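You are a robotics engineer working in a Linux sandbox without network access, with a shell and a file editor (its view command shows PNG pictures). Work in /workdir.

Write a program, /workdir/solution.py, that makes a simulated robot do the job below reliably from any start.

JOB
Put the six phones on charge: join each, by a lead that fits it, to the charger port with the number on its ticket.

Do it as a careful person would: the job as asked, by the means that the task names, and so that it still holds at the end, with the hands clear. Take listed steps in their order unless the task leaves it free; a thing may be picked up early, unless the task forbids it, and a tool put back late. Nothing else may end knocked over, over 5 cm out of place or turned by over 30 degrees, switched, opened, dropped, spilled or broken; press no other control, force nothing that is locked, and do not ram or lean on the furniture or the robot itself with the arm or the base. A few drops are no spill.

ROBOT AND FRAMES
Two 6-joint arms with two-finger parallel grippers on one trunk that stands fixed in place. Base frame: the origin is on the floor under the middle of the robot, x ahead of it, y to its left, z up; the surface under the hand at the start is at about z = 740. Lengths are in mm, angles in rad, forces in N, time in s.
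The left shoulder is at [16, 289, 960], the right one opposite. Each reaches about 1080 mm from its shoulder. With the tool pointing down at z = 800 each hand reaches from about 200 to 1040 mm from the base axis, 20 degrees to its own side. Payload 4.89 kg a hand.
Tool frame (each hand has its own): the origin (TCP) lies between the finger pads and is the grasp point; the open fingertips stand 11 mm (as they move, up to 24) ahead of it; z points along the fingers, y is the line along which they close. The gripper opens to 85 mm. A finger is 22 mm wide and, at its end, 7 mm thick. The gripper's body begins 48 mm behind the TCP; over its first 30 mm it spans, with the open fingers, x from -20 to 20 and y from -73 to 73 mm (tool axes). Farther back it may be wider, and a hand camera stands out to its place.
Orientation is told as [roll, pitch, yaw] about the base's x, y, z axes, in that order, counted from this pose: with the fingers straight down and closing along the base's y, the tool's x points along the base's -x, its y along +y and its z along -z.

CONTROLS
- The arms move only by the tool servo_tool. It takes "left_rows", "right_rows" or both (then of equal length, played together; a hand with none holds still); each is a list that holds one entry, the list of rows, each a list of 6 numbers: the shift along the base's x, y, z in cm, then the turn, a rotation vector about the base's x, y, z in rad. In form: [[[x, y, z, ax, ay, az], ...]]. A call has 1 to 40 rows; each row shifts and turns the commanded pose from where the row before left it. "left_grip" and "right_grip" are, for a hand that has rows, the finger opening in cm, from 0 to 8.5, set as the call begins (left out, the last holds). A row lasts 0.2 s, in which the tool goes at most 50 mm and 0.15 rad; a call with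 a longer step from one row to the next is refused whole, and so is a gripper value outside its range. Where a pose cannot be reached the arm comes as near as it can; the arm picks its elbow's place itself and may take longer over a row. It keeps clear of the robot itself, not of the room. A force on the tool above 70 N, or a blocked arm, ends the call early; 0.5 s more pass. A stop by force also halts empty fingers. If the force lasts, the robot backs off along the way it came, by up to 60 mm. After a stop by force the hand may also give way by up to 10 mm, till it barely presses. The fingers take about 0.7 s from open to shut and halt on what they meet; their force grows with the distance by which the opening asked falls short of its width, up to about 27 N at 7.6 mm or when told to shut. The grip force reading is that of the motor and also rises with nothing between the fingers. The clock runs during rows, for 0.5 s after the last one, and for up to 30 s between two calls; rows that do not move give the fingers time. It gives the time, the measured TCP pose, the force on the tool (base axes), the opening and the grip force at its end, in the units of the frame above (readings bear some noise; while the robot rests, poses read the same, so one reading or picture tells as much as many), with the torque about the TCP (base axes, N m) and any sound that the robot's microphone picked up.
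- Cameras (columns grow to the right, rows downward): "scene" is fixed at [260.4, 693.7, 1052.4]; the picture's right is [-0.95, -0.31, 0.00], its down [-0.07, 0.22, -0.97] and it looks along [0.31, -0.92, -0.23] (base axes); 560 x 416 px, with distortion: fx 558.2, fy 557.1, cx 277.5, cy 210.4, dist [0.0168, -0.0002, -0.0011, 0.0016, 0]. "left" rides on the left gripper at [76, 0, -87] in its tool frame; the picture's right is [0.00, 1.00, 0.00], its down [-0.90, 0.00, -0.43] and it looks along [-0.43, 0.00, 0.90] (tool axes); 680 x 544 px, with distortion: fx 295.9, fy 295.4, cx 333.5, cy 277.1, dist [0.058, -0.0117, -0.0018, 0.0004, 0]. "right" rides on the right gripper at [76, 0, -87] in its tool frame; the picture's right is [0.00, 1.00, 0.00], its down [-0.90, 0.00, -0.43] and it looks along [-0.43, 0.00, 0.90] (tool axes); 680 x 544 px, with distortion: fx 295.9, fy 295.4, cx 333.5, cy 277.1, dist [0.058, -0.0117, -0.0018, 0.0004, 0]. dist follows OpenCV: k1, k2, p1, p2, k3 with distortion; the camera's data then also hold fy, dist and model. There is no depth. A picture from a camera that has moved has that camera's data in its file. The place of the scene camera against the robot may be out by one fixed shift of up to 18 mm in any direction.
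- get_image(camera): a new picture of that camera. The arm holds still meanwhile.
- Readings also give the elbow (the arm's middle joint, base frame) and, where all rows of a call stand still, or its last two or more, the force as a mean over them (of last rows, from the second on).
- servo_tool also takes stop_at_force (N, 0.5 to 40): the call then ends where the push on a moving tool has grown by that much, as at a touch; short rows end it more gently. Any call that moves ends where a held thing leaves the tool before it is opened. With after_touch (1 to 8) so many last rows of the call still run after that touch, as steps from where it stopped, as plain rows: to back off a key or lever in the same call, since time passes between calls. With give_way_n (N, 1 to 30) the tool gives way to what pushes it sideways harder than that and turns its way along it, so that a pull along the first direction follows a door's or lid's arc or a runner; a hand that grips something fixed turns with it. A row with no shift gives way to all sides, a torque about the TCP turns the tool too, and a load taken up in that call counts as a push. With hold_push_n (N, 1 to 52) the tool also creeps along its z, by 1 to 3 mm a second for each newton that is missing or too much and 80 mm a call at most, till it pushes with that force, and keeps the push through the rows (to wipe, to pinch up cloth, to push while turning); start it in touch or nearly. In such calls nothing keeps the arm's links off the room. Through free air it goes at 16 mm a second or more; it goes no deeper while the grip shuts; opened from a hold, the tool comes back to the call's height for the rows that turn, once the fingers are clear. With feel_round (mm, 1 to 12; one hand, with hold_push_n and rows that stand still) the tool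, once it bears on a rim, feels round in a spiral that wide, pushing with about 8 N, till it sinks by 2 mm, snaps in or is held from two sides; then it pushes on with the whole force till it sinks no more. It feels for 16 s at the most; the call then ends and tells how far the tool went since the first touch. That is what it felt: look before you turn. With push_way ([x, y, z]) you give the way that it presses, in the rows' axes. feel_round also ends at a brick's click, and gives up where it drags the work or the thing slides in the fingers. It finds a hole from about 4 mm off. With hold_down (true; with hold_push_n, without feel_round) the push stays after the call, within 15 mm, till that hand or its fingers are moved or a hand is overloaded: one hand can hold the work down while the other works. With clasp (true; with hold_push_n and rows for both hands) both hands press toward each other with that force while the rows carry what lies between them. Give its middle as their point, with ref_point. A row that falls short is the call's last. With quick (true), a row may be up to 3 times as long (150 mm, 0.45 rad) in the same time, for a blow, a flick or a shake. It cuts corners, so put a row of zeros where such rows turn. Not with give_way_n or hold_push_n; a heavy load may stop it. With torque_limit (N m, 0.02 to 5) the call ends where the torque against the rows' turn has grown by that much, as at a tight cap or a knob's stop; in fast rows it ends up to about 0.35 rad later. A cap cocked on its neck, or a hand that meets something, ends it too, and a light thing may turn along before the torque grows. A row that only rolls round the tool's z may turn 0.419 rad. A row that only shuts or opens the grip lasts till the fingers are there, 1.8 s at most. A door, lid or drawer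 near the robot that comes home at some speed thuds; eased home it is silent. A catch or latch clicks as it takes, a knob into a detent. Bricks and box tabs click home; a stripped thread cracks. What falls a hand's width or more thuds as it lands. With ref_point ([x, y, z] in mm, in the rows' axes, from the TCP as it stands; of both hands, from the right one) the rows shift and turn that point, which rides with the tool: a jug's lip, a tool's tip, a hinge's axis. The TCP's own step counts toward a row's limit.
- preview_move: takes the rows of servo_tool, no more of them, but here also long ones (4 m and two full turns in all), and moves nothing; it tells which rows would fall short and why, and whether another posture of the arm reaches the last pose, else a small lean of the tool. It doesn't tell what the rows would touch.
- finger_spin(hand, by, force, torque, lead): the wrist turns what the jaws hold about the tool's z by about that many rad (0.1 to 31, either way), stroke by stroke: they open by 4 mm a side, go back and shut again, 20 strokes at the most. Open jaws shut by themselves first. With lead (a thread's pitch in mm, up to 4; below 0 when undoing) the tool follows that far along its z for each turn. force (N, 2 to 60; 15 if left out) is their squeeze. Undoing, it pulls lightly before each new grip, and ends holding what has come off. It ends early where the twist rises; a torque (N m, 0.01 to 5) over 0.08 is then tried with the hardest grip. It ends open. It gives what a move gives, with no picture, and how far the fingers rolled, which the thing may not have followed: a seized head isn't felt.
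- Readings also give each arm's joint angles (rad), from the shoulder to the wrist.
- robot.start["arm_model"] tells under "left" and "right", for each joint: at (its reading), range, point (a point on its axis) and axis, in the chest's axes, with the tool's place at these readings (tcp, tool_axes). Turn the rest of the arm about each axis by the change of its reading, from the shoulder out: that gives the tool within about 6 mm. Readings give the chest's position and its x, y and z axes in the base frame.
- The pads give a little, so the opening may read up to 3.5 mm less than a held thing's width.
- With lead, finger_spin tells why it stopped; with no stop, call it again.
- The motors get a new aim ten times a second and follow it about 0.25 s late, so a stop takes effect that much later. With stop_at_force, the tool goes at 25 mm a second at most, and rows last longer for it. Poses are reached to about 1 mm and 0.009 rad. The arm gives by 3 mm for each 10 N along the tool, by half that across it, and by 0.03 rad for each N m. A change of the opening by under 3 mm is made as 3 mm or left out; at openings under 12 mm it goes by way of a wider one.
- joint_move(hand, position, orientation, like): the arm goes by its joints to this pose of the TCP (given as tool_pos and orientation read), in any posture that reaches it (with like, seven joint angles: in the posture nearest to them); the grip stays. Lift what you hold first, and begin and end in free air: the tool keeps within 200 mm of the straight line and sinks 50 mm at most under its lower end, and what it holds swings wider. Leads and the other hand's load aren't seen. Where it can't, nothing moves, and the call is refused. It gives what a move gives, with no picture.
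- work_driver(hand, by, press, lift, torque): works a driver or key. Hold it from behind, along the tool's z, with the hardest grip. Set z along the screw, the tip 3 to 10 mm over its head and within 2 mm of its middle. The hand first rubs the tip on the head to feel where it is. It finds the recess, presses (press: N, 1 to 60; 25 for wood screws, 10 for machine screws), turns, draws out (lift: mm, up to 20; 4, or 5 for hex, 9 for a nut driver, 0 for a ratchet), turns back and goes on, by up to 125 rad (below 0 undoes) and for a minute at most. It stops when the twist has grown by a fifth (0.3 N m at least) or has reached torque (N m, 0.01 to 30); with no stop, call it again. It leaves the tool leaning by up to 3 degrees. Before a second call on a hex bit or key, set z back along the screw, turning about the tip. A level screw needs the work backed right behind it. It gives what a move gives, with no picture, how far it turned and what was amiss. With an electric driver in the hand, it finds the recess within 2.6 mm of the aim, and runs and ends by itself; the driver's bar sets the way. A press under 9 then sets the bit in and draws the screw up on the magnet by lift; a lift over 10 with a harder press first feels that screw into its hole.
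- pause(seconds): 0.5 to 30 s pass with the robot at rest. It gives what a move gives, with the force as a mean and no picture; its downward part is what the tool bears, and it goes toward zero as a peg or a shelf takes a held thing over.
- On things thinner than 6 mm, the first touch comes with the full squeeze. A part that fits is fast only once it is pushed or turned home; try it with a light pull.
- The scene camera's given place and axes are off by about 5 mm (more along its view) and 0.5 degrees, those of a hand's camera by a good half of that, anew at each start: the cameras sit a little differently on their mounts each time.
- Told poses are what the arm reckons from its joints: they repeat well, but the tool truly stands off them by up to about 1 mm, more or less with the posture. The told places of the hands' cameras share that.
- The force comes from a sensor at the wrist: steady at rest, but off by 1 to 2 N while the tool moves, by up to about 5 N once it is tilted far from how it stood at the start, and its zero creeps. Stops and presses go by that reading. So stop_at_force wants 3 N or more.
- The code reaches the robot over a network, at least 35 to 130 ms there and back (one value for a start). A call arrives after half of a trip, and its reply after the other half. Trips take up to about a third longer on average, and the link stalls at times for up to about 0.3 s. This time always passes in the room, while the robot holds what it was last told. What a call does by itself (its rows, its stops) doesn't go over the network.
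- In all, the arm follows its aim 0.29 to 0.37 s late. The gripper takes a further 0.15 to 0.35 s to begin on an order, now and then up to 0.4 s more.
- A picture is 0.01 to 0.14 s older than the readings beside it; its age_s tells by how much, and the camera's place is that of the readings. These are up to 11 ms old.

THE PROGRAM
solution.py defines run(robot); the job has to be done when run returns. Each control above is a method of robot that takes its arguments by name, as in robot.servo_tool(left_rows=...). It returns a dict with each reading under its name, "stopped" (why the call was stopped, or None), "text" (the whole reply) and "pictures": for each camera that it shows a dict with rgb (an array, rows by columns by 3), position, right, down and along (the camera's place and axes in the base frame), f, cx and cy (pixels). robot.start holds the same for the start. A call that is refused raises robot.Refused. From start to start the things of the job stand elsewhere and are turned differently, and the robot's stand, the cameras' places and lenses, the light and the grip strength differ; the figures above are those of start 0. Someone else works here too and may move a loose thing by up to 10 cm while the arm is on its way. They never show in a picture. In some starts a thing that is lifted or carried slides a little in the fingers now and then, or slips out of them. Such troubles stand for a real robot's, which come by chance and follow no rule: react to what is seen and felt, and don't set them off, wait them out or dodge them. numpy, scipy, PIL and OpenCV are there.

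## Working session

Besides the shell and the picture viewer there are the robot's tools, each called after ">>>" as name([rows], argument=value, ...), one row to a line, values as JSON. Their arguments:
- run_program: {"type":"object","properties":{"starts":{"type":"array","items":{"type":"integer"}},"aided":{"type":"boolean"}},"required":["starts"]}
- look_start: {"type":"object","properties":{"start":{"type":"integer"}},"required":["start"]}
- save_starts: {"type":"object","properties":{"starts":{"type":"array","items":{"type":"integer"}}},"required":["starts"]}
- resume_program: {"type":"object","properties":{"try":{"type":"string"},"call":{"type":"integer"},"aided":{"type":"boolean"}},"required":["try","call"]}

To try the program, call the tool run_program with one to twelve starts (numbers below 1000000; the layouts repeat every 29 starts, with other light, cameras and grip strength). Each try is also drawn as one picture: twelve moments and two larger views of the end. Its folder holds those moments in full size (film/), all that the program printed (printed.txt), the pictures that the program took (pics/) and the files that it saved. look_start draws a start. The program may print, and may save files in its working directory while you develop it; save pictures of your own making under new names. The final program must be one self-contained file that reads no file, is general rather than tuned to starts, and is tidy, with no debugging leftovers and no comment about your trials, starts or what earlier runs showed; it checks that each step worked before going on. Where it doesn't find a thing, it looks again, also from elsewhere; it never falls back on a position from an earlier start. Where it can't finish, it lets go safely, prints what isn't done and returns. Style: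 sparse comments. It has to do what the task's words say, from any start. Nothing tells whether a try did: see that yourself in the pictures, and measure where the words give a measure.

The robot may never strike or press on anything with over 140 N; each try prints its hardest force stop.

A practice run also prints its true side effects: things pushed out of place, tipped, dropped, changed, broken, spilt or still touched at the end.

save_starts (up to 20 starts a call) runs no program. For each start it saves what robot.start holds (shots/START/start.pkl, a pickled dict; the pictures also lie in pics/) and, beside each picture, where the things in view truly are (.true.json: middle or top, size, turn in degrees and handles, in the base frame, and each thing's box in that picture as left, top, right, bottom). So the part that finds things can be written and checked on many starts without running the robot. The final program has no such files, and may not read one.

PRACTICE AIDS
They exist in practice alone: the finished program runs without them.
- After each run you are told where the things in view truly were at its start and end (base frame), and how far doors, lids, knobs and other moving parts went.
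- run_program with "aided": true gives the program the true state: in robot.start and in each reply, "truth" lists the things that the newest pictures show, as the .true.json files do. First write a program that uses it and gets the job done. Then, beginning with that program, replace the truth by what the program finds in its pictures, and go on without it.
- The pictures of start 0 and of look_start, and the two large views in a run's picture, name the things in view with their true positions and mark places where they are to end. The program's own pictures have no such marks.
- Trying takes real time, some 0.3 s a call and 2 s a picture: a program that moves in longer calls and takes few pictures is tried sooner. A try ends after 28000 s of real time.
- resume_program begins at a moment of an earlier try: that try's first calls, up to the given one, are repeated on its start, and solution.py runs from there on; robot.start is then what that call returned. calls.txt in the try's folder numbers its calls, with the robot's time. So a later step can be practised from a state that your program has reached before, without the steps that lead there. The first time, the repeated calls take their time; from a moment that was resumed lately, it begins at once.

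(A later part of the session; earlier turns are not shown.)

View /workdir/out/m2.png

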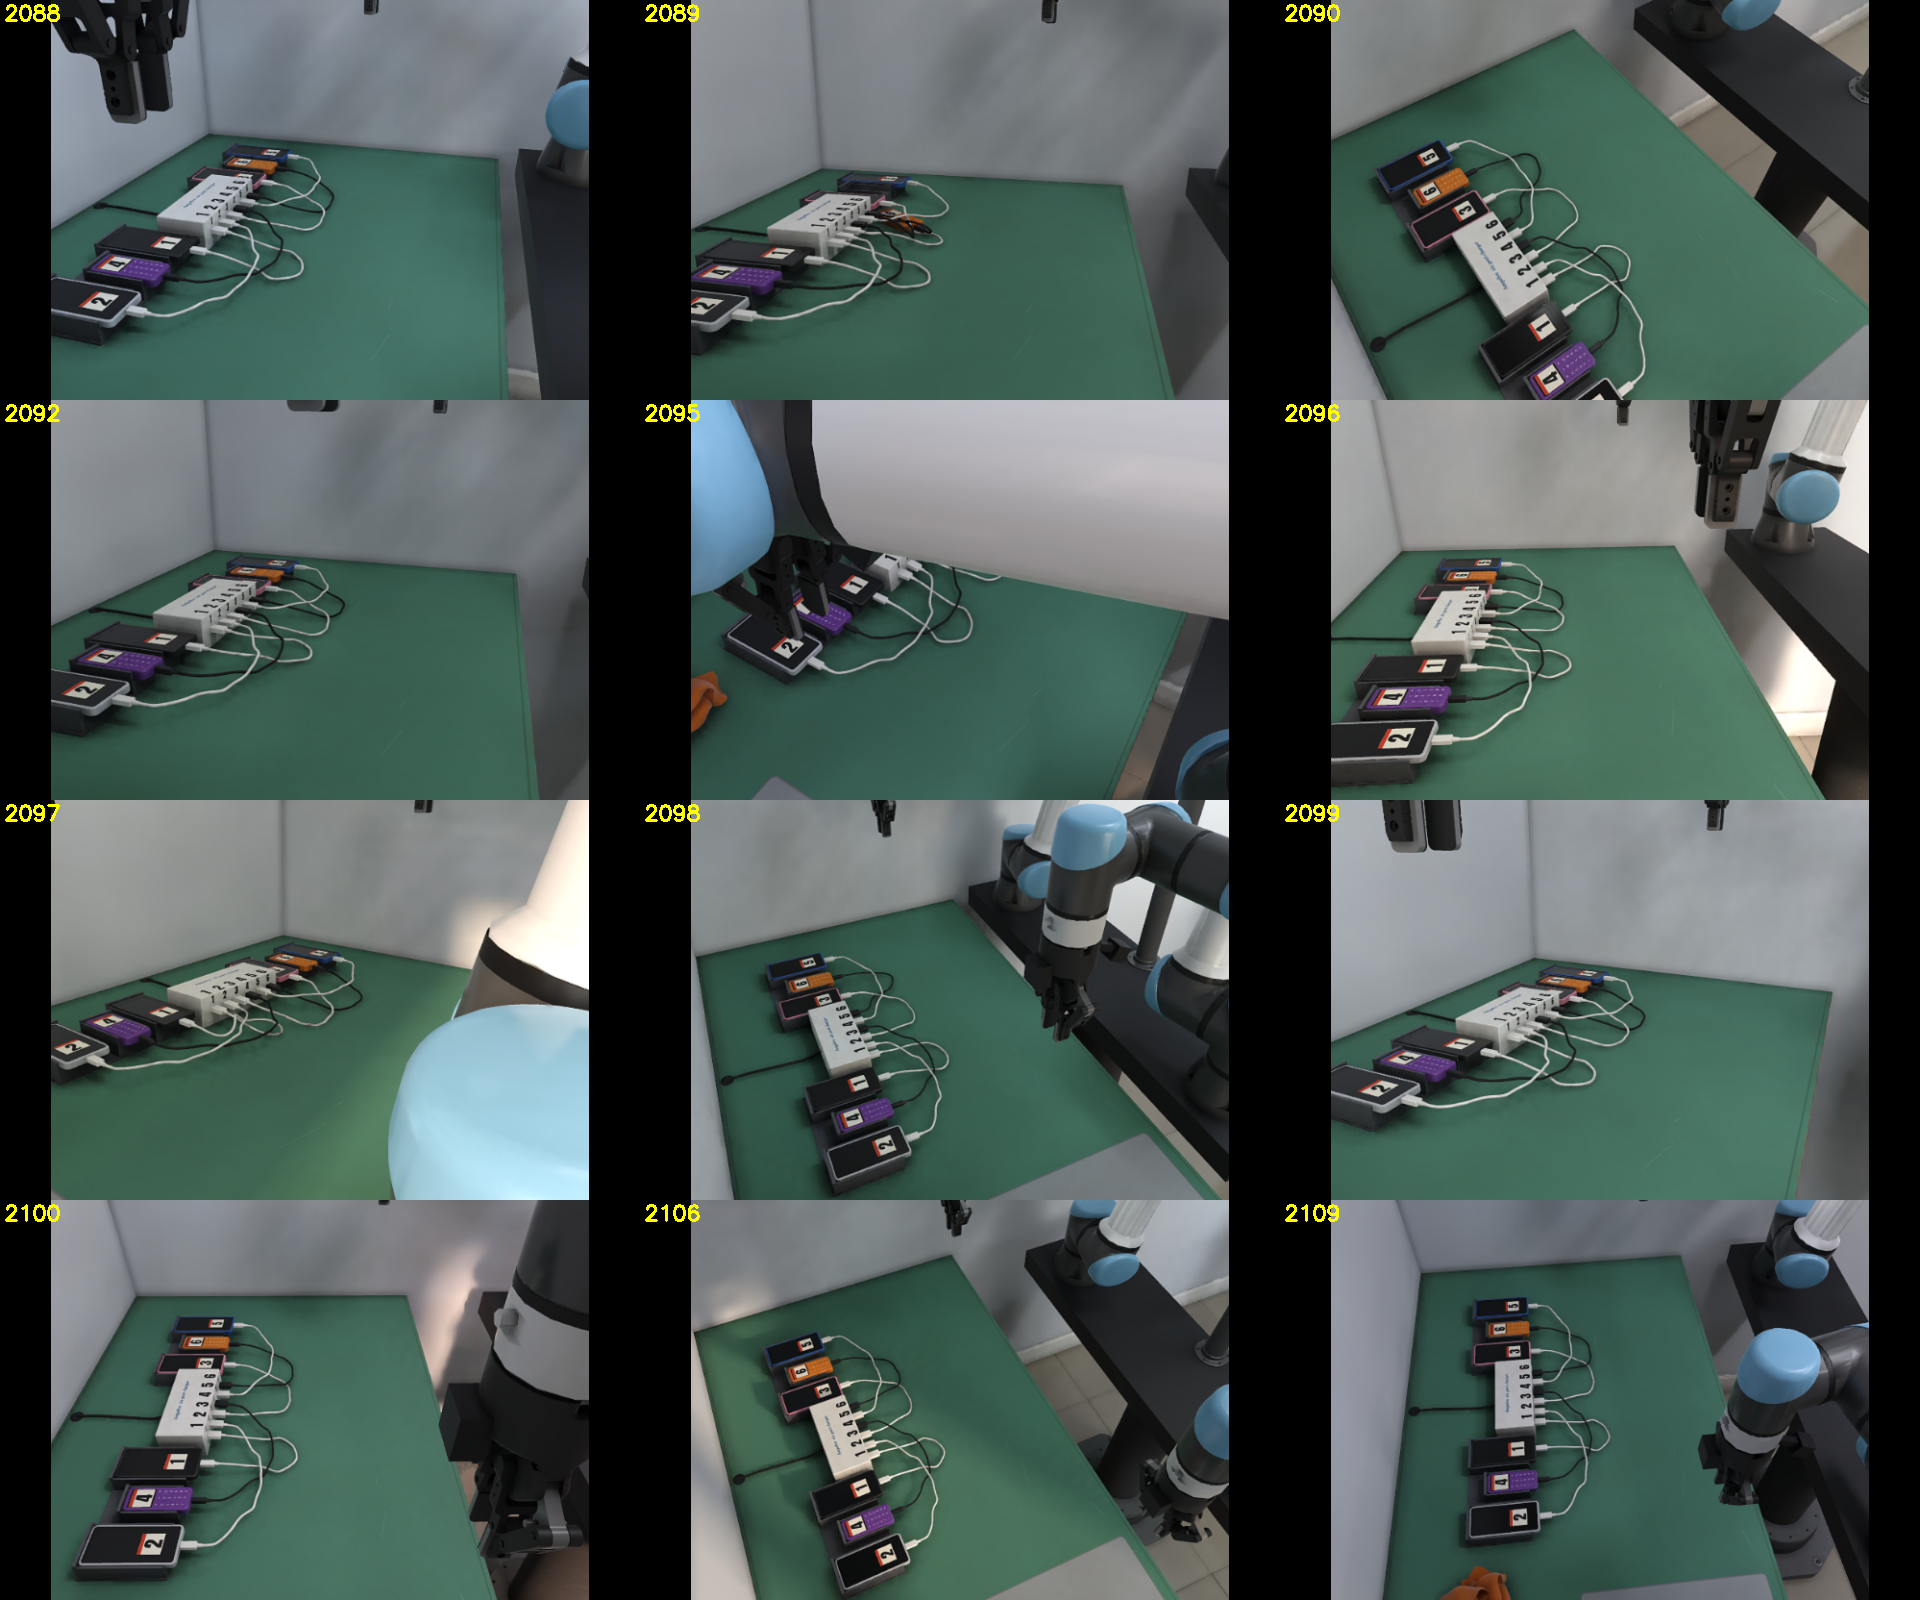

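```bash
cd /workdir; cat dev/job.py
```

```text
from skills import *

SOCKET_HEIGHT = 32.0
FINGER_ROOM = 25.0
WORK_DEPTH = 425.0


class Listener:
    """The robot, with counts of the sounds heard: a plug snaps in and pops out."""

    def __init__(self, robot):
        self.robot, self.start, self.snaps, self.pops = robot, robot.start, 0, 0

    def hear(self, reply):
        heard = " ".join(line for line in reply["text"].splitlines() if line.startswith("heard"))
        self.snaps += heard.count("snap")
        self.pops += heard.count("pop")
        return reply

    def servo_tool(self, **orders):
        try:
            return self.hear(self.robot.servo_tool(**orders))
        except self.robot.Refused as refusal:
            raise Unable(f"a move was refused: {refusal}")

    def get_image(self, camera):
        return self.hear(self.robot.get_image(camera=camera))


class Socket:
    """A hole as each hand that serves it has measured it; the colour of its plug and the hand that put that in."""

    def __init__(self, y, kinds):
        self.y, self.kinds, self.places, self.contrasts = y, kinds, {}, {}
        self.colour = self.hand = None
        self.tries = self.shifts = self.misses = 0

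    @property
    def place(self):
        return np.mean(list(self.places.values()), 0)


class Link:
    """A phone's socket and the port that its ticket names."""

    def __init__(self, number, phone, port):
        self.number, self.phone, self.port, self.sockets = number, phone, port, (phone, port)
        self.draws = 0

    @property
    def begun(self):
        return self.phone.colour or self.port.colour

    @property
    def done(self):
        return self.phone.colour and self.port.colour


class Lead:
    """The small and the wide plug, the cable from one to the other, and how sure it is that they belong together."""

    def __init__(self, plugs, path, margin):
        self.plugs, self.path, self.margin = plugs, path, margin
        self.link, self.keep_off, self.above, self.overlaid = None, [], [], np.zeros(len(path), bool)

    @property
    def loose_ends(self):
        return [end for end in (0, 1) if not self.plugs[end].socket]

    def path_from(self, end):
        return self.path[::-1] if end else self.path

    def pin(self, end):
        """The first place, from this end to just past the middle, where another cable may lie on this one."""
        overlaid = self.overlaid[::-1] if end else self.overlaid
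        return next(iter(np.flatnonzero(overlaid[:int(0.6 * CABLE / STRIDE)])), None)

    def winding(self, end, reach, point):
        """How far the cable, held at reach and drawn to point, would be bent back round one that lies on it."""
        pin = self.pin(end)
        return 0 if pin is None or pin < reach else max(0, self.path_from(end)[pin, 0] + 20 - point[0])

    def crossing(self, end, point):
        """How far this end, put at point, would stray toward or over its mate's side, which coils the cable."""
        mate, sockets = self.plugs[1 - end], self.link.sockets
        forward, left = (point - mate.middle)[:2]
        left -= min(forward, 0) * np.tan(np.clip(mate.heading, -0.7, 0.7))
        return max(0, 30 - left * np.sign(sockets[end].y - sockets[1 - end].y))


def gaps(points, leads):
    """The distance of each point from the cables of these leads."""
    return np.min([spatial.distance.cdist(points, lead.path).min(1) for lead in leads], axis=0, initial=np.inf)


def cable_grips(path):
    ways = path[4:-10:2] - path[10:-4:2]
    return [Grip(spot, heading, 5, 0) for spot, heading in zip(path[7::2], np.arctan2(ways[:, 1], ways[:, 0]))]


def best_pairs(costs, count):
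    """The cheapest count pairs of a row and a column, and their cost."""
    rows, columns = costs.shape
    padded = np.pad(costs, ((0, columns - count), (0, rows - count)))
    padded[rows:, columns:] = 1e6
    pairs = [(i, j) for i, j in zip(*optimize.linear_sum_assignment(padded)) if i < rows and j < columns]
    return sum(costs[pair] for pair in pairs), pairs


def threat(plug, outline):
    """About 1 if a cable along this outline would cover or shut in the plug, 0 if it stays well away."""
    clearance = plug.clearance(outline)
    return np.clip((FINGER_ROOM + 7 - clearance) / 14, 0, 1) + 0.01 * max(0, -clearance)


class Job:
    def __init__(self, robot):
        self.robot = Listener(robot)
        self.hands = self.left, self.right = Hand(self.robot, "left"), Hand(self.robot, "right")
        self.links, self.leads, self.finished, self.plugs, self.charts = [], [], [], [], {}

    @property
    def sockets(self):
        return [socket for link in self.links for socket in link.sockets]

    def side_of(self, point):
        return self.left if point[1] > self.middle else self.right

    def travel(self, hand, pose, grip=OPEN):
        """Go there through free air, with the other arm out of the way."""
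        move({**{other: [other.park] for other in self.hands}, hand: [pose]}, grip=grip, rest=1)

    def visit(self, hand, lens, axes):
        self.travel(hand, hand.viewpoint(lens, axes))
        return hand.look()

    # The charger and the phones

    def find_fixture(self):
        for x, y in ((620, 20), (680, -60), (560, -100), (640, 120)):
            found = find_charger(self.visit(self.left, [x, y, 1090], attitude(0, PITCH)))
            if found:
                self.face, self.middle = found
                self.right.wall = self.middle - 520
                return
        raise Unable("the charger was not found")

    def digits(self, hand, first, last, height, count):
        for x, y in ((-60, 0), (-30, 30), (-90, -20), (-45, 60)):
            lens = [self.face + x, self.middle + (first + last) / 2 + y, TABLE + 220]
            view = self.visit(hand, lens, attitude(0, PITCH))
            digits = find_digits(view, self.face, self.middle + first, self.middle + last, TABLE + height)
            if len(digits) == count:
                return digits
        raise Unable("the numbers could not be read")

    def read_tickets(self):
        tickets = self.digits(self.left, 105, 380, 38, 3) + self.digits(self.right, -380, -105, 38, 3)
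        labels = self.digits(self.right, -105, 105, 56, 6)
        likeness = np.array([[ticket @ label for _, label in labels] for _, ticket in tickets])
        for row, column in zip(*optimize.linear_sum_assignment(-likeness)):
            if likeness[row, column] < 0.8:
                raise Unable("a ticket matches no port")
            phone, port = Socket(tickets[row][0], ("flat", "round")), Socket(labels[column][0], ("wide",))
            self.links.append(Link(column + 1, phone, port))

    def measure(self, hand, sockets):
        """Find these sockets with this hand's camera. Gives those that show an empty hole."""
        if not sockets:
            return []
        ys = [socket.y for socket in sockets]
        stops = np.linspace(max(ys) + 45, min(ys) - 45, 3 + int(np.ptp(ys) / 80))
        views = [self.visit(hand, [self.face - 128, y, TABLE + 103], attitude(0, -0.6)) for y in stops]
        glide(hand, (hand.aim + [-40, 0, 80], hand.aim_axes))
        empty = []
        for socket in sockets:
            guess = np.array([self.face, socket.y, TABLE + SOCKET_HEIGHT])
            place, kind, contrast = find_socket(views, guess, socket.kinds)
            if contrast > max(0.22, 0.7 * socket.contrasts.get(hand, 0)) and abs(place[2] - guess[2]) < 3.5:
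                socket.places[hand], socket.y, socket.kinds = place, place[1], (kind,)
                socket.contrasts.setdefault(hand, contrast)
                empty.append(socket)
        return empty

    def serves(self, hand, socket):
        return (hand.sign * (socket.y - self.middle) > -60
                and hand.room(np.array([self.face - 20, socket.y, TABLE + 54]), attitude(0, PITCH)) > -10)

    def find_sockets(self):
        for hand in self.hands:
            for _ in range(3):
                self.measure(hand, [own for own in self.sockets if self.serves(hand, own) and hand not in own.places])
        if not all(socket.places for socket in self.sockets):
            raise Unable("a socket was not found")
        self.face = np.median([link.port.place[0] for link in self.links])

    # The leads

    def seated(self, socket):
        """A plugged-in plug where the survey shows it."""
        middle = self.charts[self.side_of(socket.place)].view.drop(socket.place - [BODY / 2, 0, 0], AXIS)
        return Plug(socket.kinds[0], socket.colour, [*middle[:2], 0], socket=socket)

    def loose_plugs(self, chart, wanted):
        x, y = chart.grid[..., 0], chart.grid[..., 1]
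        allowed = wanted & (x < self.face + np.where(abs(y - self.middle) < 105, -4, 12))
        for socket in self.sockets:
            if socket.colour:
                spot = chart.view.drop(socket.place - [BODY / 2, 0, 0], AXIS)
                allowed &= (abs(x - spot[0]) > 22) | (abs(y - spot[1]) > 12)
        return [plug for plug in find_plugs(chart, allowed) if plug.score > 0.4 and plug.middle[0] < self.face + 8]

    def survey(self, offset):
        views = {hand: [] for hand in self.hands}
        lenses = {hand: offset + [self.face - 170, self.middle + 180 * hand.sign, TABLE + 280] for hand in views}
        for pitch in (-0.22, 0.45):
            move({hand: [hand.viewpoint(lenses[hand], attitude(0, pitch))] for hand in views}, grip=OPEN, rest=1)
            for hand in views:
                views[hand].insert(0, hand.look())
        self.take_stock(views)

    def take_stock(self, views):
        plugs = []
        for hand in self.hands:
            bounds = self.face - WORK_DEPTH, self.face + 40, self.middle - 520, self.middle + 520
            chart = Chart(views[hand], *bounds, 1.0)
            aside = hand.sign * (chart.grid[..., 1] - self.middle)
            plugs += self.loose_plugs(chart, (aside > -20) & (aside < 470))
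            self.charts[hand] = chart
        for old in (lead.plugs[end] for lead in self.leads for end in lead.loose_ends):
            plug = fit_plug([self.charts[self.side_of(old.middle)]], old.kind, old.colour, old.pose * [1, 1, 1, 0, 0])
            plug.score += 0.15
            plugs += [plug] * int(plug.score > 0.35)
        self.plugs = distinct(plugs)
        self.plugs += [self.seated(socket) for link in self.links for socket in link.sockets
                       if socket.colour and not link.done]
        self.leads = [lead for colour in KINDS for lead in self.pair_up(colour)]
        pairs = ([self.seated(socket) for socket in link.sockets] for link in self.links if link.done)
        self.finished = [Lead(pair, self.follow(pair[0], pair[1:])[1][0], 0) for pair in pairs]
        for lead in self.leads:
            self.mark_overlaid(lead)

    def mark_overlaid(self, lead):
        """Where cables meet, the colour tells which is on top; of two that look alike, either may be."""
        chart = self.charts[self.side_of(lead.plugs[0].middle)]
        small, wide = (plug.point(np.linspace(-20, 10, 11))[:, :2] for plug in lead.plugs)
        line = np.r_[small, lead.path, wide]
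        for other in self.leads + self.finished:
            overlaid = (chart.at(getattr(chart, other.plugs[0].colour), line) > 0.5) & (gaps(line, [other]) < 3.5)
            if other is not lead and overlaid.any():
                lead.above.append(other)
                lead.overlaid[np.clip(np.flatnonzero(overlaid) - len(small), 0, len(lead.path) - 1)] = True

    def follow(self, plug, goals):
        own = self.charts[self.side_of(plug.middle)]
        other = next(chart for chart in self.charts.values() if chart is not own)
        return trace(own, merged(own, other, plug.colour), plug, goals)

    def lead_from(self, plug):
        """The lead of a plug whose mate is hidden, which is guessed to lie where the cable ends."""
        path, kinds = self.follow(plug, [])[1][-1], KINDS[plug.colour]
        order = 1 if plug.kind == kinds[0] else -1
        mate = Plug(kinds[::order][1], plug.colour, [*path[-3], np.arctan2(*(path[-1] - path[-7])[::-1])], 0)
        return Lead([plug, mate][::order], path[:-8][::order], 0)

    def pair_up(self, colour):
        """Which plugs share a cable, by tracing and by what the last survey found."""
        ends = [[plug for plug in self.plugs if (plug.colour, plug.kind) == (colour, kind)] for kind in KINDS[colour]]
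        count = sum(not link.done and KINDS[colour][0] in link.phone.kinds for link in self.links)
        traces = [self.follow(small, ends[1]) for small in ends[0]]
        costs = np.minimum([own for own, _ in traces], 40).reshape(len(ends[0]), len(ends[1]))
        costs += 200 * np.outer(*([bool(plug.socket) for plug in plugs] for plugs in ends))
        for lead in self.leads:
            stayed = ([np.exp(-(np.linalg.norm(plug.middle - old.middle) / 50) ** 2) * (old.colour == colour)
                       for plug in plugs] for old, plugs in zip(lead.plugs, ends))
            costs -= 0.7 * min(lead.margin, 15) * np.outer(*stayed)
        costs = np.pad(costs, (0, count), constant_values=48)  # a plug whose mate is not seen
        costs[len(ends[0]):, len(ends[1]):] = 65  # a lead that is not seen at all
        costs += np.add.outer(*([25 * max(0, 0.7 - plug.score) - 50 * bool(plug.socket) for plug in plugs] + [0] * count
                                for plugs in ends))
        total, pairs = best_pairs(costs, count)
        leads = []
        for row, column in pairs:
            plugs = ends[0][row:row + 1] + ends[1][column:column + 1]
            barred = costs.copy()
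            barred[row, column] += 40
            if len(plugs) == 2:
                leads.append(Lead(plugs, traces[row][1][column], best_pairs(barred, count)[0] - total))
            elif plugs:
                leads.append(self.lead_from(*plugs))
        return leads

    # The order of the work

    def allot(self):
        """Give each unfinished link a lead: the one it has begun with, else the nearest that fits."""
        def distance(link, lead):
            filled = [socket if socket.colour else None for socket in link.sockets]
            if filled != [plug.socket for plug in lead.plugs] or lead.plugs[0].kind not in link.phone.kinds:
                return 1e8
            return (lead.path[:, 1].mean() - link.phone.y) ** 2

        links = [link for link in self.links if not link.done]
        costs = np.reshape([distance(link, lead) for link in links for lead in self.leads],
                           (len(links), len(self.leads)))
        for row, column in zip(*optimize.linear_sum_assignment(costs)):
            self.leads[column].link = links[row] if costs[row, column] < 1e8 else None
        return [lead for lead in self.leads if lead.link]

    def ground(self, link):
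        """The outline of the table that the link's cable encloses."""
        cable = drape(*(Plug("wide", None, [self.face - BODY / 2, socket.y, 0]) for socket in link.sockets))
        return np.float32([[self.face + 60, link.phone.y], *cable[::3, :2], [self.face + 60, link.port.y]])
< truncated lines 314-414 >
...15]), plug.shape.width + 6)):
            cv2.polylines(free, cells(points), False, 1, width)
        for socket in self.sockets:
            if socket.colour:
                cv2.polylines(free, cells(self.lane(socket) + [55, 0]), False, 0, 6)
        spare = free.copy()
        for outline in lead.keep_off + [self.lane(lead.link.sockets[1 - end])]:
            cv2.fillPoly(spare, cells(outline), 0)
            cv2.polylines(spare, cells(outline), False, 0, 20)
        return chart, cv2.distanceTransform(free, cv2.DIST_L2, 3), cv2.distanceTransform(spare, cv2.DIST_L2, 3)

    def free_spot(self, hand, grip, lead, end):
        """The grip at the best place to draw it to, and where that leaves the plug."""
        plug, other, socket = lead.plugs[end], lead.plugs[1 - end], lead.link.sockets[end]
        held = np.r_[grip.centre[:2], AXIS]
        reach = np.linalg.norm(lead.path_from(end) - held[:2], axis=1).argmin()
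        chart, free, spare = self.free_space(lead, end, reach)
        anchor = other.socket.place - [BODY + RELIEF, 0, 0] if other.socket else other.tail
        tether = max(0.8 * (CABLE - STRIDE * reach), np.linalg.norm(held - anchor))
        turn = np.clip(grip.heading - plug.heading, -1.7, 1.7) - grip.heading
        turn *= np.clip(1.2 - np.linalg.norm(plug.middle - held) / 100, 0, 1)
        offset = attitude(turn) @ attitude() @ (plug.middle - held)
        start, stages = np.r_[plug.point([0, -25]), [held]], np.linspace(0.3, 1, 8)[:, None, None]
        headroom = min(lead.path[:, 0].min(), plug.middle[0] - 60, other.middle[0] - 60) - self.face + WORK_DEPTH
        options = []
        for shift in lattice(np.arange(-144, 61, 8), np.arange(-128, 129, 8), [0]):
            distance, stretch = np.linalg.norm(shift), np.linalg.norm(held + shift - anchor) - tether
            if distance < 12 * min(socket.shifts, 4) or (other.socket and stretch > 0):
                continue
            spot = Plug(plug.kind, plug.colour, [*(held + shift + offset)[:2], plug.heading + turn])
            way = start + stages * (np.r_[spot.point([0, -25]), [held + shift]] - start)
            brushed = (chart.at(free, way) < [8, 5, grip.opening / 2 + 7]).any(1).mean()
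            between = np.linspace(spot.tail, other.tail, 20)
            span = 0 if other.socket else np.linalg.norm(spot.tail - other.tail)
            astride = span * (chart.at(spare, between) == 0).mean()
            merit = (min(chart.at(spare, spot.point(np.linspace(-20, 12, 5))).min(), 25) - 0.1 * distance - 12 * brushed
                     - 0.3 * max(0, shift @ ahead(plug.heading)) - 0.5 * max(0, spot.middle[0] - self.face + 50)
                     - 0.1 * max(0, stretch) - 0.12 * astride - 0.6 * lead.crossing(end, spot.middle)
                     - 0.02 * min(socket.tries, 7) * abs(spot.middle[1] - socket.y)
                     - 0.6 * lead.winding(end, reach, spot.tail) - 0.5 * max(0, -shift[0] - headroom))
            options.append((merit, shift, spot))
        for _, shift, spot in sorted(options, key=lambda option: -option[0]):
            moved = grip._replace(centre=held + shift, heading=grip.heading + turn)
            after = Grip(spot.middle, spot.heading, plug.shape.width, PITCH).pose()
            if self.fits(moved, hand) and max(arm.room(*after) for arm in socket.places) > 10:
                return moved, spot
        return None, None

    def centre_on_cable(self, hand, grip, colour):
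        """This grip set right by a look from straight above, if the cable lies free there."""
        x, y = grip.centre[:2]
        chart = Chart([self.visit(hand, [x, y, TABLE + 170], grip.pose()[1])], x - 40, x + 40, y - 40, y + 40, 0.5)
        across = ahead(grip.heading + np.pi / 2)
        grips = [grip._replace(centre=[x, y, AXIS] + aside * across, heading=grip.heading + turn)
                 for aside, turn in lattice(np.arange(-7, 7.1, 0.5), [0, -0.1, 0.1, -0.2, 0.2])]

        def merit(option):
            line = option.centre + np.outer(np.linspace(-11, 11, 9), ahead(option.heading))
            return chart.at(blur(getattr(chart, colour), 2), line).mean() - option.clutter(chart).max()

        grip = max((option for option in grips if self.fits(option, hand)), key=merit, default=None)
        return grip if grip and merit(grip) > 0.15 else None

    def handles(self, lead, end, chart):
        """A hand and its freest grip on the plug's body, its neck, the near and the far cable; the best first."""
        plug, nearer = lead.plugs[end], self.side_of(lead.plugs[end].middle)
        path = np.r_[plug.point(np.arange(-10, -23, -4))[:, :2], lead.path_from(end)[1:]]
        cable = cable_grips(path)[:22]
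        body = [Grip(plug.point(along), plug.heading, plug.shape.width, 0) for along in (0, 7, -7, 14)]
        if chart.at(blur(getattr(chart, plug.colour), 4), plug.point([-6, 0, 6])).mean() < 0.4:
            body = []
        neck = [Grip(plug.point(-27), plug.heading, 5, 0)]
        plugged = self.finished + [other for other in self.leads if len(other.loose_ends) < 2]
        handles = []
        for rank, grips in enumerate((body, neck, cable[:4], cable[4:])):
            options = []
            for index, grip in enumerate(grip.untwisted() for grip in grips):
                least, most = np.sort(grip.clutter(chart if rank < 3 else self.charts[nearer]))
                snags = np.min(gaps(grip.fingertips(), plugged)) < 13
                drawback = 6 * rank + 0.5 * index + (15 * most if rank else 5 * most + 20 * least + 15 * snags)
                if (most if rank else max(grip.clutter(chart, "bulk"))) < 0.7:
                    options += [(drawback - (arm is nearer), arm, grip) for arm in self.hands if self.fits(grip, arm)]
            handles += sorted(options, key=lambda option: option[0])[:1]
        return [handle[1:] for handle in sorted(handles, key=lambda handle: handle[0])]

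    def pinch(self, hand, grip):
        position, axes = grip.pose_for(hand)
        self.travel(hand, (position + 80 * UP, axes))
        take(hand, grip, 2.5 if grip.width == 5 else 5)
        glide(hand, (hand.aim + 6 * UP, axes))

    def put_down(self, hand, grip, socket):
        """Lay the held thing there; a plug that is held on edge is tipped over."""
        if 6 < hand.opening < grip.width - 2.5:
            leaning = [grip._replace(lean=side * 0.7 * (-1) ** socket.shifts) for side in (1, -1)]
            grip = next((option for option in leaning if self.fits(option, hand)), grip)
        lay(hand, grip)

    def shift(self, lead, end, chart):
        """Draw a plug to a better place; repeated shifts go by other holds."""
        plug, socket = lead.plugs[end], lead.link.sockets[end]
        handles = self.handles(lead, end, chart)
        first = (socket.shifts - 1) // 2 % max(len(handles), 1)
        for hand, grip in handles[first:] + handles[:first]:
            moved, spot = self.free_spot(hand, grip, lead, end)
            if moved and grip.width == 5:
                grip = self.centre_on_cable(hand, grip, plug.colour)
            if moved and grip:
                self.pinch(hand, grip)
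                self.put_down(hand, moved, socket)
                lead.plugs[end] = spot
                return
        raise Unable("no free hold on the lead")

    def clear_away(self, lead, end):
        lead.link.sockets[end].shifts += 1
        self.shift(lead, end, self.close_look(lead, end)[1])

    def way_out(self, lead):
        """A hand, a grip on the bend and a shift that draw the lead from under the finished cables, or None."""
        above = [other for other in lead.above if other in self.finished]
        if not above or lead.link.begun or lead.link.draws > 3:
            return None
        rear = min(other.path[:, 0].min() for other in above)
        length = 25 + max(max(plug.tip[0] - rear, STRIDE * lead.pin(end) + RELIEF + BODY)
                          for end, plug in enumerate(lead.plugs) if lead.pin(end) is not None)
        loose, options = [other for other in self.leads if other is not lead], []
        for grip in (grip.untwisted() for grip in cable_grips(lead.path)):
            hand = self.side_of(grip.centre)
            if grip.clutter(self.charts[hand]).max() > 0.5 or not self.fits(grip, hand):
                continue
            for slant in (0, -0.3, 0.3, -0.6, 0.6):
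                shift = min(length, grip.centre[0] - self.face + WORK_DEPTH) * np.array([-1, slant])
                way = np.linspace(grip.centre, grip.centre + shift, 40)
                if gaps(way, self.finished).min() > 20 and self.fits(grip._replace(centre=way[-1]), hand):
                    merit = min(np.min(gaps(way, loose)), 20) - 0.5 * grip.centre[0] - 25 * abs(slant)
                    options += [(merit, hand, grip, shift)] * int(-shift[0] > 20)
        return max(options, key=lambda option: option[0])[1:] if options else None

    def draw_out(self, lead, hand, grip, shift):
        lead.link.draws += 1
        centred = self.centre_on_cable(hand, grip, lead.plugs[0].colour)
        if not centred:
            raise Unable("no free hold on the lead")
        self.pinch(hand, centred)
        lay(hand, grip._replace(centre=grip.centre + shift))
        lead.plugs = [Plug(plug.kind, plug.colour, plug.pose + [*shift, 0, 0, 0]) for plug in lead.plugs]

    def lift(self, hand, plug):
        """Draw the held plug back along the table till it is clear of the phones, and raise it."""
        back = max(0, (plug.tip[0] - self.limit(plug.tip[1]) + 8) / max(np.cos(plug.heading), 0.5))
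        drawn, axes = hand.aim + 2 * UP - back * ahead(plug.heading), hand.aim_axes
        glide(hand, (drawn, axes), (drawn - (CARRY - plug.middle[2]) * axes[:, 2], axes), step=12)

    def plug_in(self, lead, end):
        """One go at plugging in this end of the lead, or at making it ready for that."""
        socket = lead.link.sockets[end]
        socket.tries += 1
        hand, chart = self.close_look(lead, end)
        plug = lead.plugs[end]
        grips = [grip for arm, grip in self.holds(plug, socket) if arm is hand and max(grip.clutter(chart)) < 0.5]
        if not grips or socket.misses > 1:
            socket.shifts, socket.misses = socket.shifts + 1, 0
            return self.shift(lead, end, chart)
        socket.misses += 1
        table = take(hand, grips[0])
        tip = (plug.tip + (table - TABLE) * UP - hand.position) @ hand.axes * [1, 0, 1]
        self.lift(hand, plug)
        if abs(hand.opening - plug.shape.width) < 1.8:
            place, axes = socket.places[hand].copy(), attitude(0, grips[0].pitch + plug.tilt)
            place[2] = (place[2] + table + SOCKET_HEIGHT) / 2
            above = np.array([place[0] - 20, place[1], CARRY]) - axes @ tip
            glide(hand, (np.minimum(above, [hand.aim[0], np.inf, np.inf]), axes), (above, axes), step=15)
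            slack = max(self.face - place[0], 0)
            if insert(hand, tip, axes, place, plug.shape.nose + slack):
                socket.colour, socket.hand, socket.places[hand] = plug.colour, hand, place + [slack, 0, 0]
                lead.plugs[end] = self.seated(socket)
                return let_go(hand)
            glide(hand, (hand.aim - [12, 0, 0], hand.aim_axes), (above, axes), step=6)
        resting = self.free_spot(hand, grips[0], lead, end)[0] or grips[0]
        position, axes = resting.pose_for(hand)
        glide(hand, (position + (CARRY - AXIS) * UP, axes), step=15)
        self.put_down(hand, resting, socket)
        self.measure(hand, [socket])
        raise Unable("the plug did not go in")

    def press(self, socket):
        """Feel for the plug in this socket and push it home. True if it was not home before."""
        hand, width, loose = socket.hand, SHAPES[socket.kinds[0]].width, False
        position, axes = Grip(socket.places[hand] - [BODY / 2 + 4, 0, 0], 0, width, PITCH).pose()
        position[2] += socket.places[hand][2] - AXIS
        self.travel(hand, (position - 90 * axes[:, 2], axes), width + 9)
        if not move({hand: [(position, axes)]}, step=5, stop_at_force=4)["stopped"]:
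            glide(hand, (hand.aim, axes), grip=0, rest=5)
            if hand.opening < width / 2:
                socket.colour, loose = None, True
            elif abs(hand.opening - width) < 1.8:
                loose = push(hand, hand.aim + [22, 0, 0], 25)
                glide(hand, (np.r_[hand.aim[0], position[1:]], axes))
        let_go(hand)
        return loose

    def check_seats(self):
        """For each pop, look for the empty hole, or else feel for the plug that has come partly out."""
        pops, self.robot.pops = self.robot.pops, 0
        for hand in self.hands if pops else ():
            for socket in self.measure(hand, [own for own in self.sockets if own.colour and own.hand is hand]):
                socket.colour, pops = None, pops - 1
        for socket in self.sockets:
            if socket.colour and pops > 0:
                pops -= self.press(socket)

    def step(self, idle):
        self.check_seats()
        if all(link.done for link in self.links):
            return
        self.survey(min(idle, 1) * 35 * ahead(2.4 * idle))
        queue = self.plan()
        found = sum(all(plug.score for plug in lead.plugs) for lead in queue)
        if queue and (found == sum(not link.done for link in self.links) or idle > 1):
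            for lead in queue:
                way = self.way_out(lead)
                if way:
                    return self.draw_out(lead, *way)
            end = self.first_end(queue[0])
            obstacle = self.in_the_way(queue, end)
            if obstacle:
                self.clear_away(*obstacle)
            else:
                self.plug_in(queue[0], end)

    def connect_all(self):
        idle = best = 0
        while idle < 30 and (self.robot.pops or not all(link.done for link in self.links)):
            try:
                self.step(idle)
            except Unable:
                self.release()
            count = sum(bool(socket.colour) for socket in self.sockets)
            idle, best = (0, count) if count > best else (idle + 1, best)

    def release(self):
        for hand in self.hands:
            if hand.position[2] < TABLE + 110:
                let_go(hand)

    def work(self):
        self.find_fixture()
        self.read_tickets()
        self.find_sockets()
        self.connect_all()
        for socket in self.sockets:
            if socket.colour:
                self.press(socket)
        self.connect_all()

    def park(self):
        move({hand: [hand.park] for hand in self.hands})


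def run(robot):
    job = Job(robot)
    for stage in (job.work, job.release, job.park):
        try:
            stage()
        except Unable as reason:
            print("Stopped:", reason)
    for number in sorted(set(range(1, 7)) - {link.number for link in job.links if link.done}):
        print(f"Phone {number} is not on charge.")
```

```bash
cd /workdir; cat dev/skills.py
```

```text
from tracer import *

PITCH = -0.35
TIP = 23.8
CARRY = TABLE + 62
PLAY = (0.06, 0.025)


class Grip(namedtuple("Grip", "centre heading width pitch lean", defaults=[0.0])):
    """Where the fingertips come down round a thing of this width; they pitch along its heading and lean across it."""

    @property
    def opening(self):
        return max(self.width + 8, 13)

    def untwisted(self):
        return self._replace(heading=wrap(self.heading + np.pi * (abs(self.heading) > 1.65)))

    def pose(self, roll=0.0):
        axes = attitude(self.heading, 0, self.lean + roll) @ attitude() @ attitude(0, self.pitch)
        position = np.r_[self.centre[:2], 0] - axes @ [0, 0, TIP]
        position[2] = TABLE + 11 * abs(axes[2, 0]) + (self.opening / 2 + 7) * abs(axes[2, 1]) - TIP * axes[2, 2]
        return position, axes

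    def pose_for(self, hand):
        """The least rolled pose that this arm has room for."""
        poses = (self.pose(roll) for roll in (0, -0.05, -0.1, -0.15))
        return next((pose for pose in poses if hand.room(*pose) > 0), None)

    def fingertips(self):
        return self.centre[:2] + np.outer([1, -1], (self.opening / 2 + 3.5) * ahead(self.heading + np.pi / 2)[:2])

    def front(self):
        """The largest x that the fingers reach at the height of the charger or under it."""
        along, across = np.cos(self.heading), abs(np.sin(self.heading))
        low = 11 * abs(along) + (self.opening / 2 + 7) * across
        high = 20 * abs(along) + (self.opening / 2 + 32 + 80 * abs(self.lean)) * across
        return self.centre[0] + max(low, high + 50 * np.tan(self.pitch) * along)

    def clutter(self, chart, layer="cover"):
        """How much lies under each of the fingers, from 0 to 1."""
        across = np.linspace(self.width / 2 + 1 + 3.5 * chart.cell, self.opening / 2 + 7.5, 6)
        spots = np.add.outer(np.linspace(-12, 10, 12), 1j * np.outer([1, -1], across))
        points = planar(complex(*self.centre[:2]) + np.exp(1j * self.heading) * spots)
        return np.sort(chart.at(getattr(chart, layer), points).swapaxes(0, 1).reshape(2, -1))[:, -4:].mean(1)


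def glide(hand, *path, **options):
    reply = move({hand: path}, **options)
    if reply["stopped"]:
        raise Unable(f"the {hand.side} arm was stopped: {reply['stopped']}")


def lower(hand, position, axes):
    """Go down along the fingers till they touch, at about this pose. Gives how much sooner they did."""
    if not move({hand: [(position - 7 * axes[:, 2], axes)]}, step=5, stop_at_force=6)["stopped"]:
        move({hand: [(position + 4 * axes[:, 2], axes)]}, step=1.2, stop_at_force=4)
    return hand.position[2] - position[2]


def take(hand, grip, leeway=2.5):
    """Close the fingers just above the table or what lies on it. Gives the table's height as this arm reckons it."""
    position, axes = grip.pose_for(hand)
    glide(hand, (position - 60 * axes[:, 2], axes), grip=grip.opening, rest=1)
    early = lower(hand, position, axes)
    if early > leeway:
        raise Unable("something is in the way of the fingers")
    glide(hand, (position + min(early + 1.3, 4.8) * UP, axes))
    glide(hand, (hand.aim, axes), grip=0, rest=5)
    if hand.opening < grip.width / 3:
        raise Unable("the fingers closed on nothing")
    return TABLE + np.clip(early, -1, 1)


def let_go(hand):
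    glide(hand, (hand.aim, hand.aim_axes), grip=min(max(hand.opening + 7, 13), OPEN), rest=4)
    glide(hand, (hand.aim - 75 * hand.aim_axes[:, 2], hand.aim_axes), step=25)


def lay(hand, grip):
    position, axes = grip.pose_for(hand)
    glide(hand, (position - 8 * axes[:, 2], axes), step=8)
    move({hand: [(position + UP, axes)]}, step=2, stop_at_force=4)
    let_go(hand)


def push(hand, position, force):
    """Push toward this position, then ease off. True if a plug has snapped in."""
    snaps = hand.robot.snaps
    move({hand: [(position, hand.aim_axes)]}, step=1.2, stop_at_force=force)
    if np.linalg.norm(hand.force) > 8:
        move({hand: [(hand.position - [1.5, 0, 0], hand.aim_axes)]})
    return hand.robot.snaps > snaps


def probe(hand, tip, axes, place, depth):
    """One straight push of the held plug at place. Gives where its tip stuck, or None if it snapped in."""
    mouth = place - axes @ tip
    glide(hand, (mouth - [5, 0, 0], axes), step=3, rest=1)
    for force in (22, 35):
        if push(hand, mouth + [depth + force / 4, 0, 0], force):
            return None
        if hand.position[0] < mouth[0] + depth - 2:
            break
    stop = hand.position + hand.axes @ tip
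    glide(hand, (mouth - [5, 0, 0], axes), step=3)
    return stop


def likeliest_angles(tried, depths):
    """The pitch and roll to try next: a plug jams the deeper, the less it is out of line."""
    angles = lattice(np.arange(-0.21, 0.22, 0.03), np.arange(-0.15, 0.16, 0.015))
    off = np.linalg.norm((angles[:, None] - tried) / PLAY, axis=2)
    misfit = np.var(4 / np.maximum(off, 1) - depths, axis=1) * len(tried) / 0.3
    ruled_out = (20 / (1 + (off / 0.9) ** 6)).sum(1)
    return angles[(misfit + ruled_out + np.linalg.norm(angles / [0.08, 0.05], axis=1)).argmin()]


def insert(hand, tip, axes, place, depth):
    """Feel for the hole with the held plug, then for the angle that doesn't jam. True once it has snapped in."""
    glide(hand, (place - axes @ tip - [8, 0, 0], axes), step=12, rest=2)
    stops = []
    for side, up in ((0, 0), (0, 2), (0, -2), (2, 0), (-2, 0), (0, -4), (0, 4), (0, -6), (0, 6)):
        stops.append(probe(hand, tip, axes, place + [0, side, up], depth))
        if stops[-1] is None:
            return True
        if np.ptp(stops, axis=0)[0] > 1.3:
            break
    if np.ptp(stops, axis=0)[0] < 0.7:
        return False
    tried, stops = [np.zeros(2)], [max(stops, key=lambda stop: stop[0])]
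    for _ in range(14):
        depths = [stop[0] for stop in stops]
        tried.append(likeliest_angles(tried, depths))
        turned = attitude(0, *tried[-1]) @ attitude() @ axes
        stops.append(probe(hand, tip, turned, np.r_[place[0], stops[np.argmax(depths)][1:]], depth))
        if stops[-1] is None:
            return True
    return False
```

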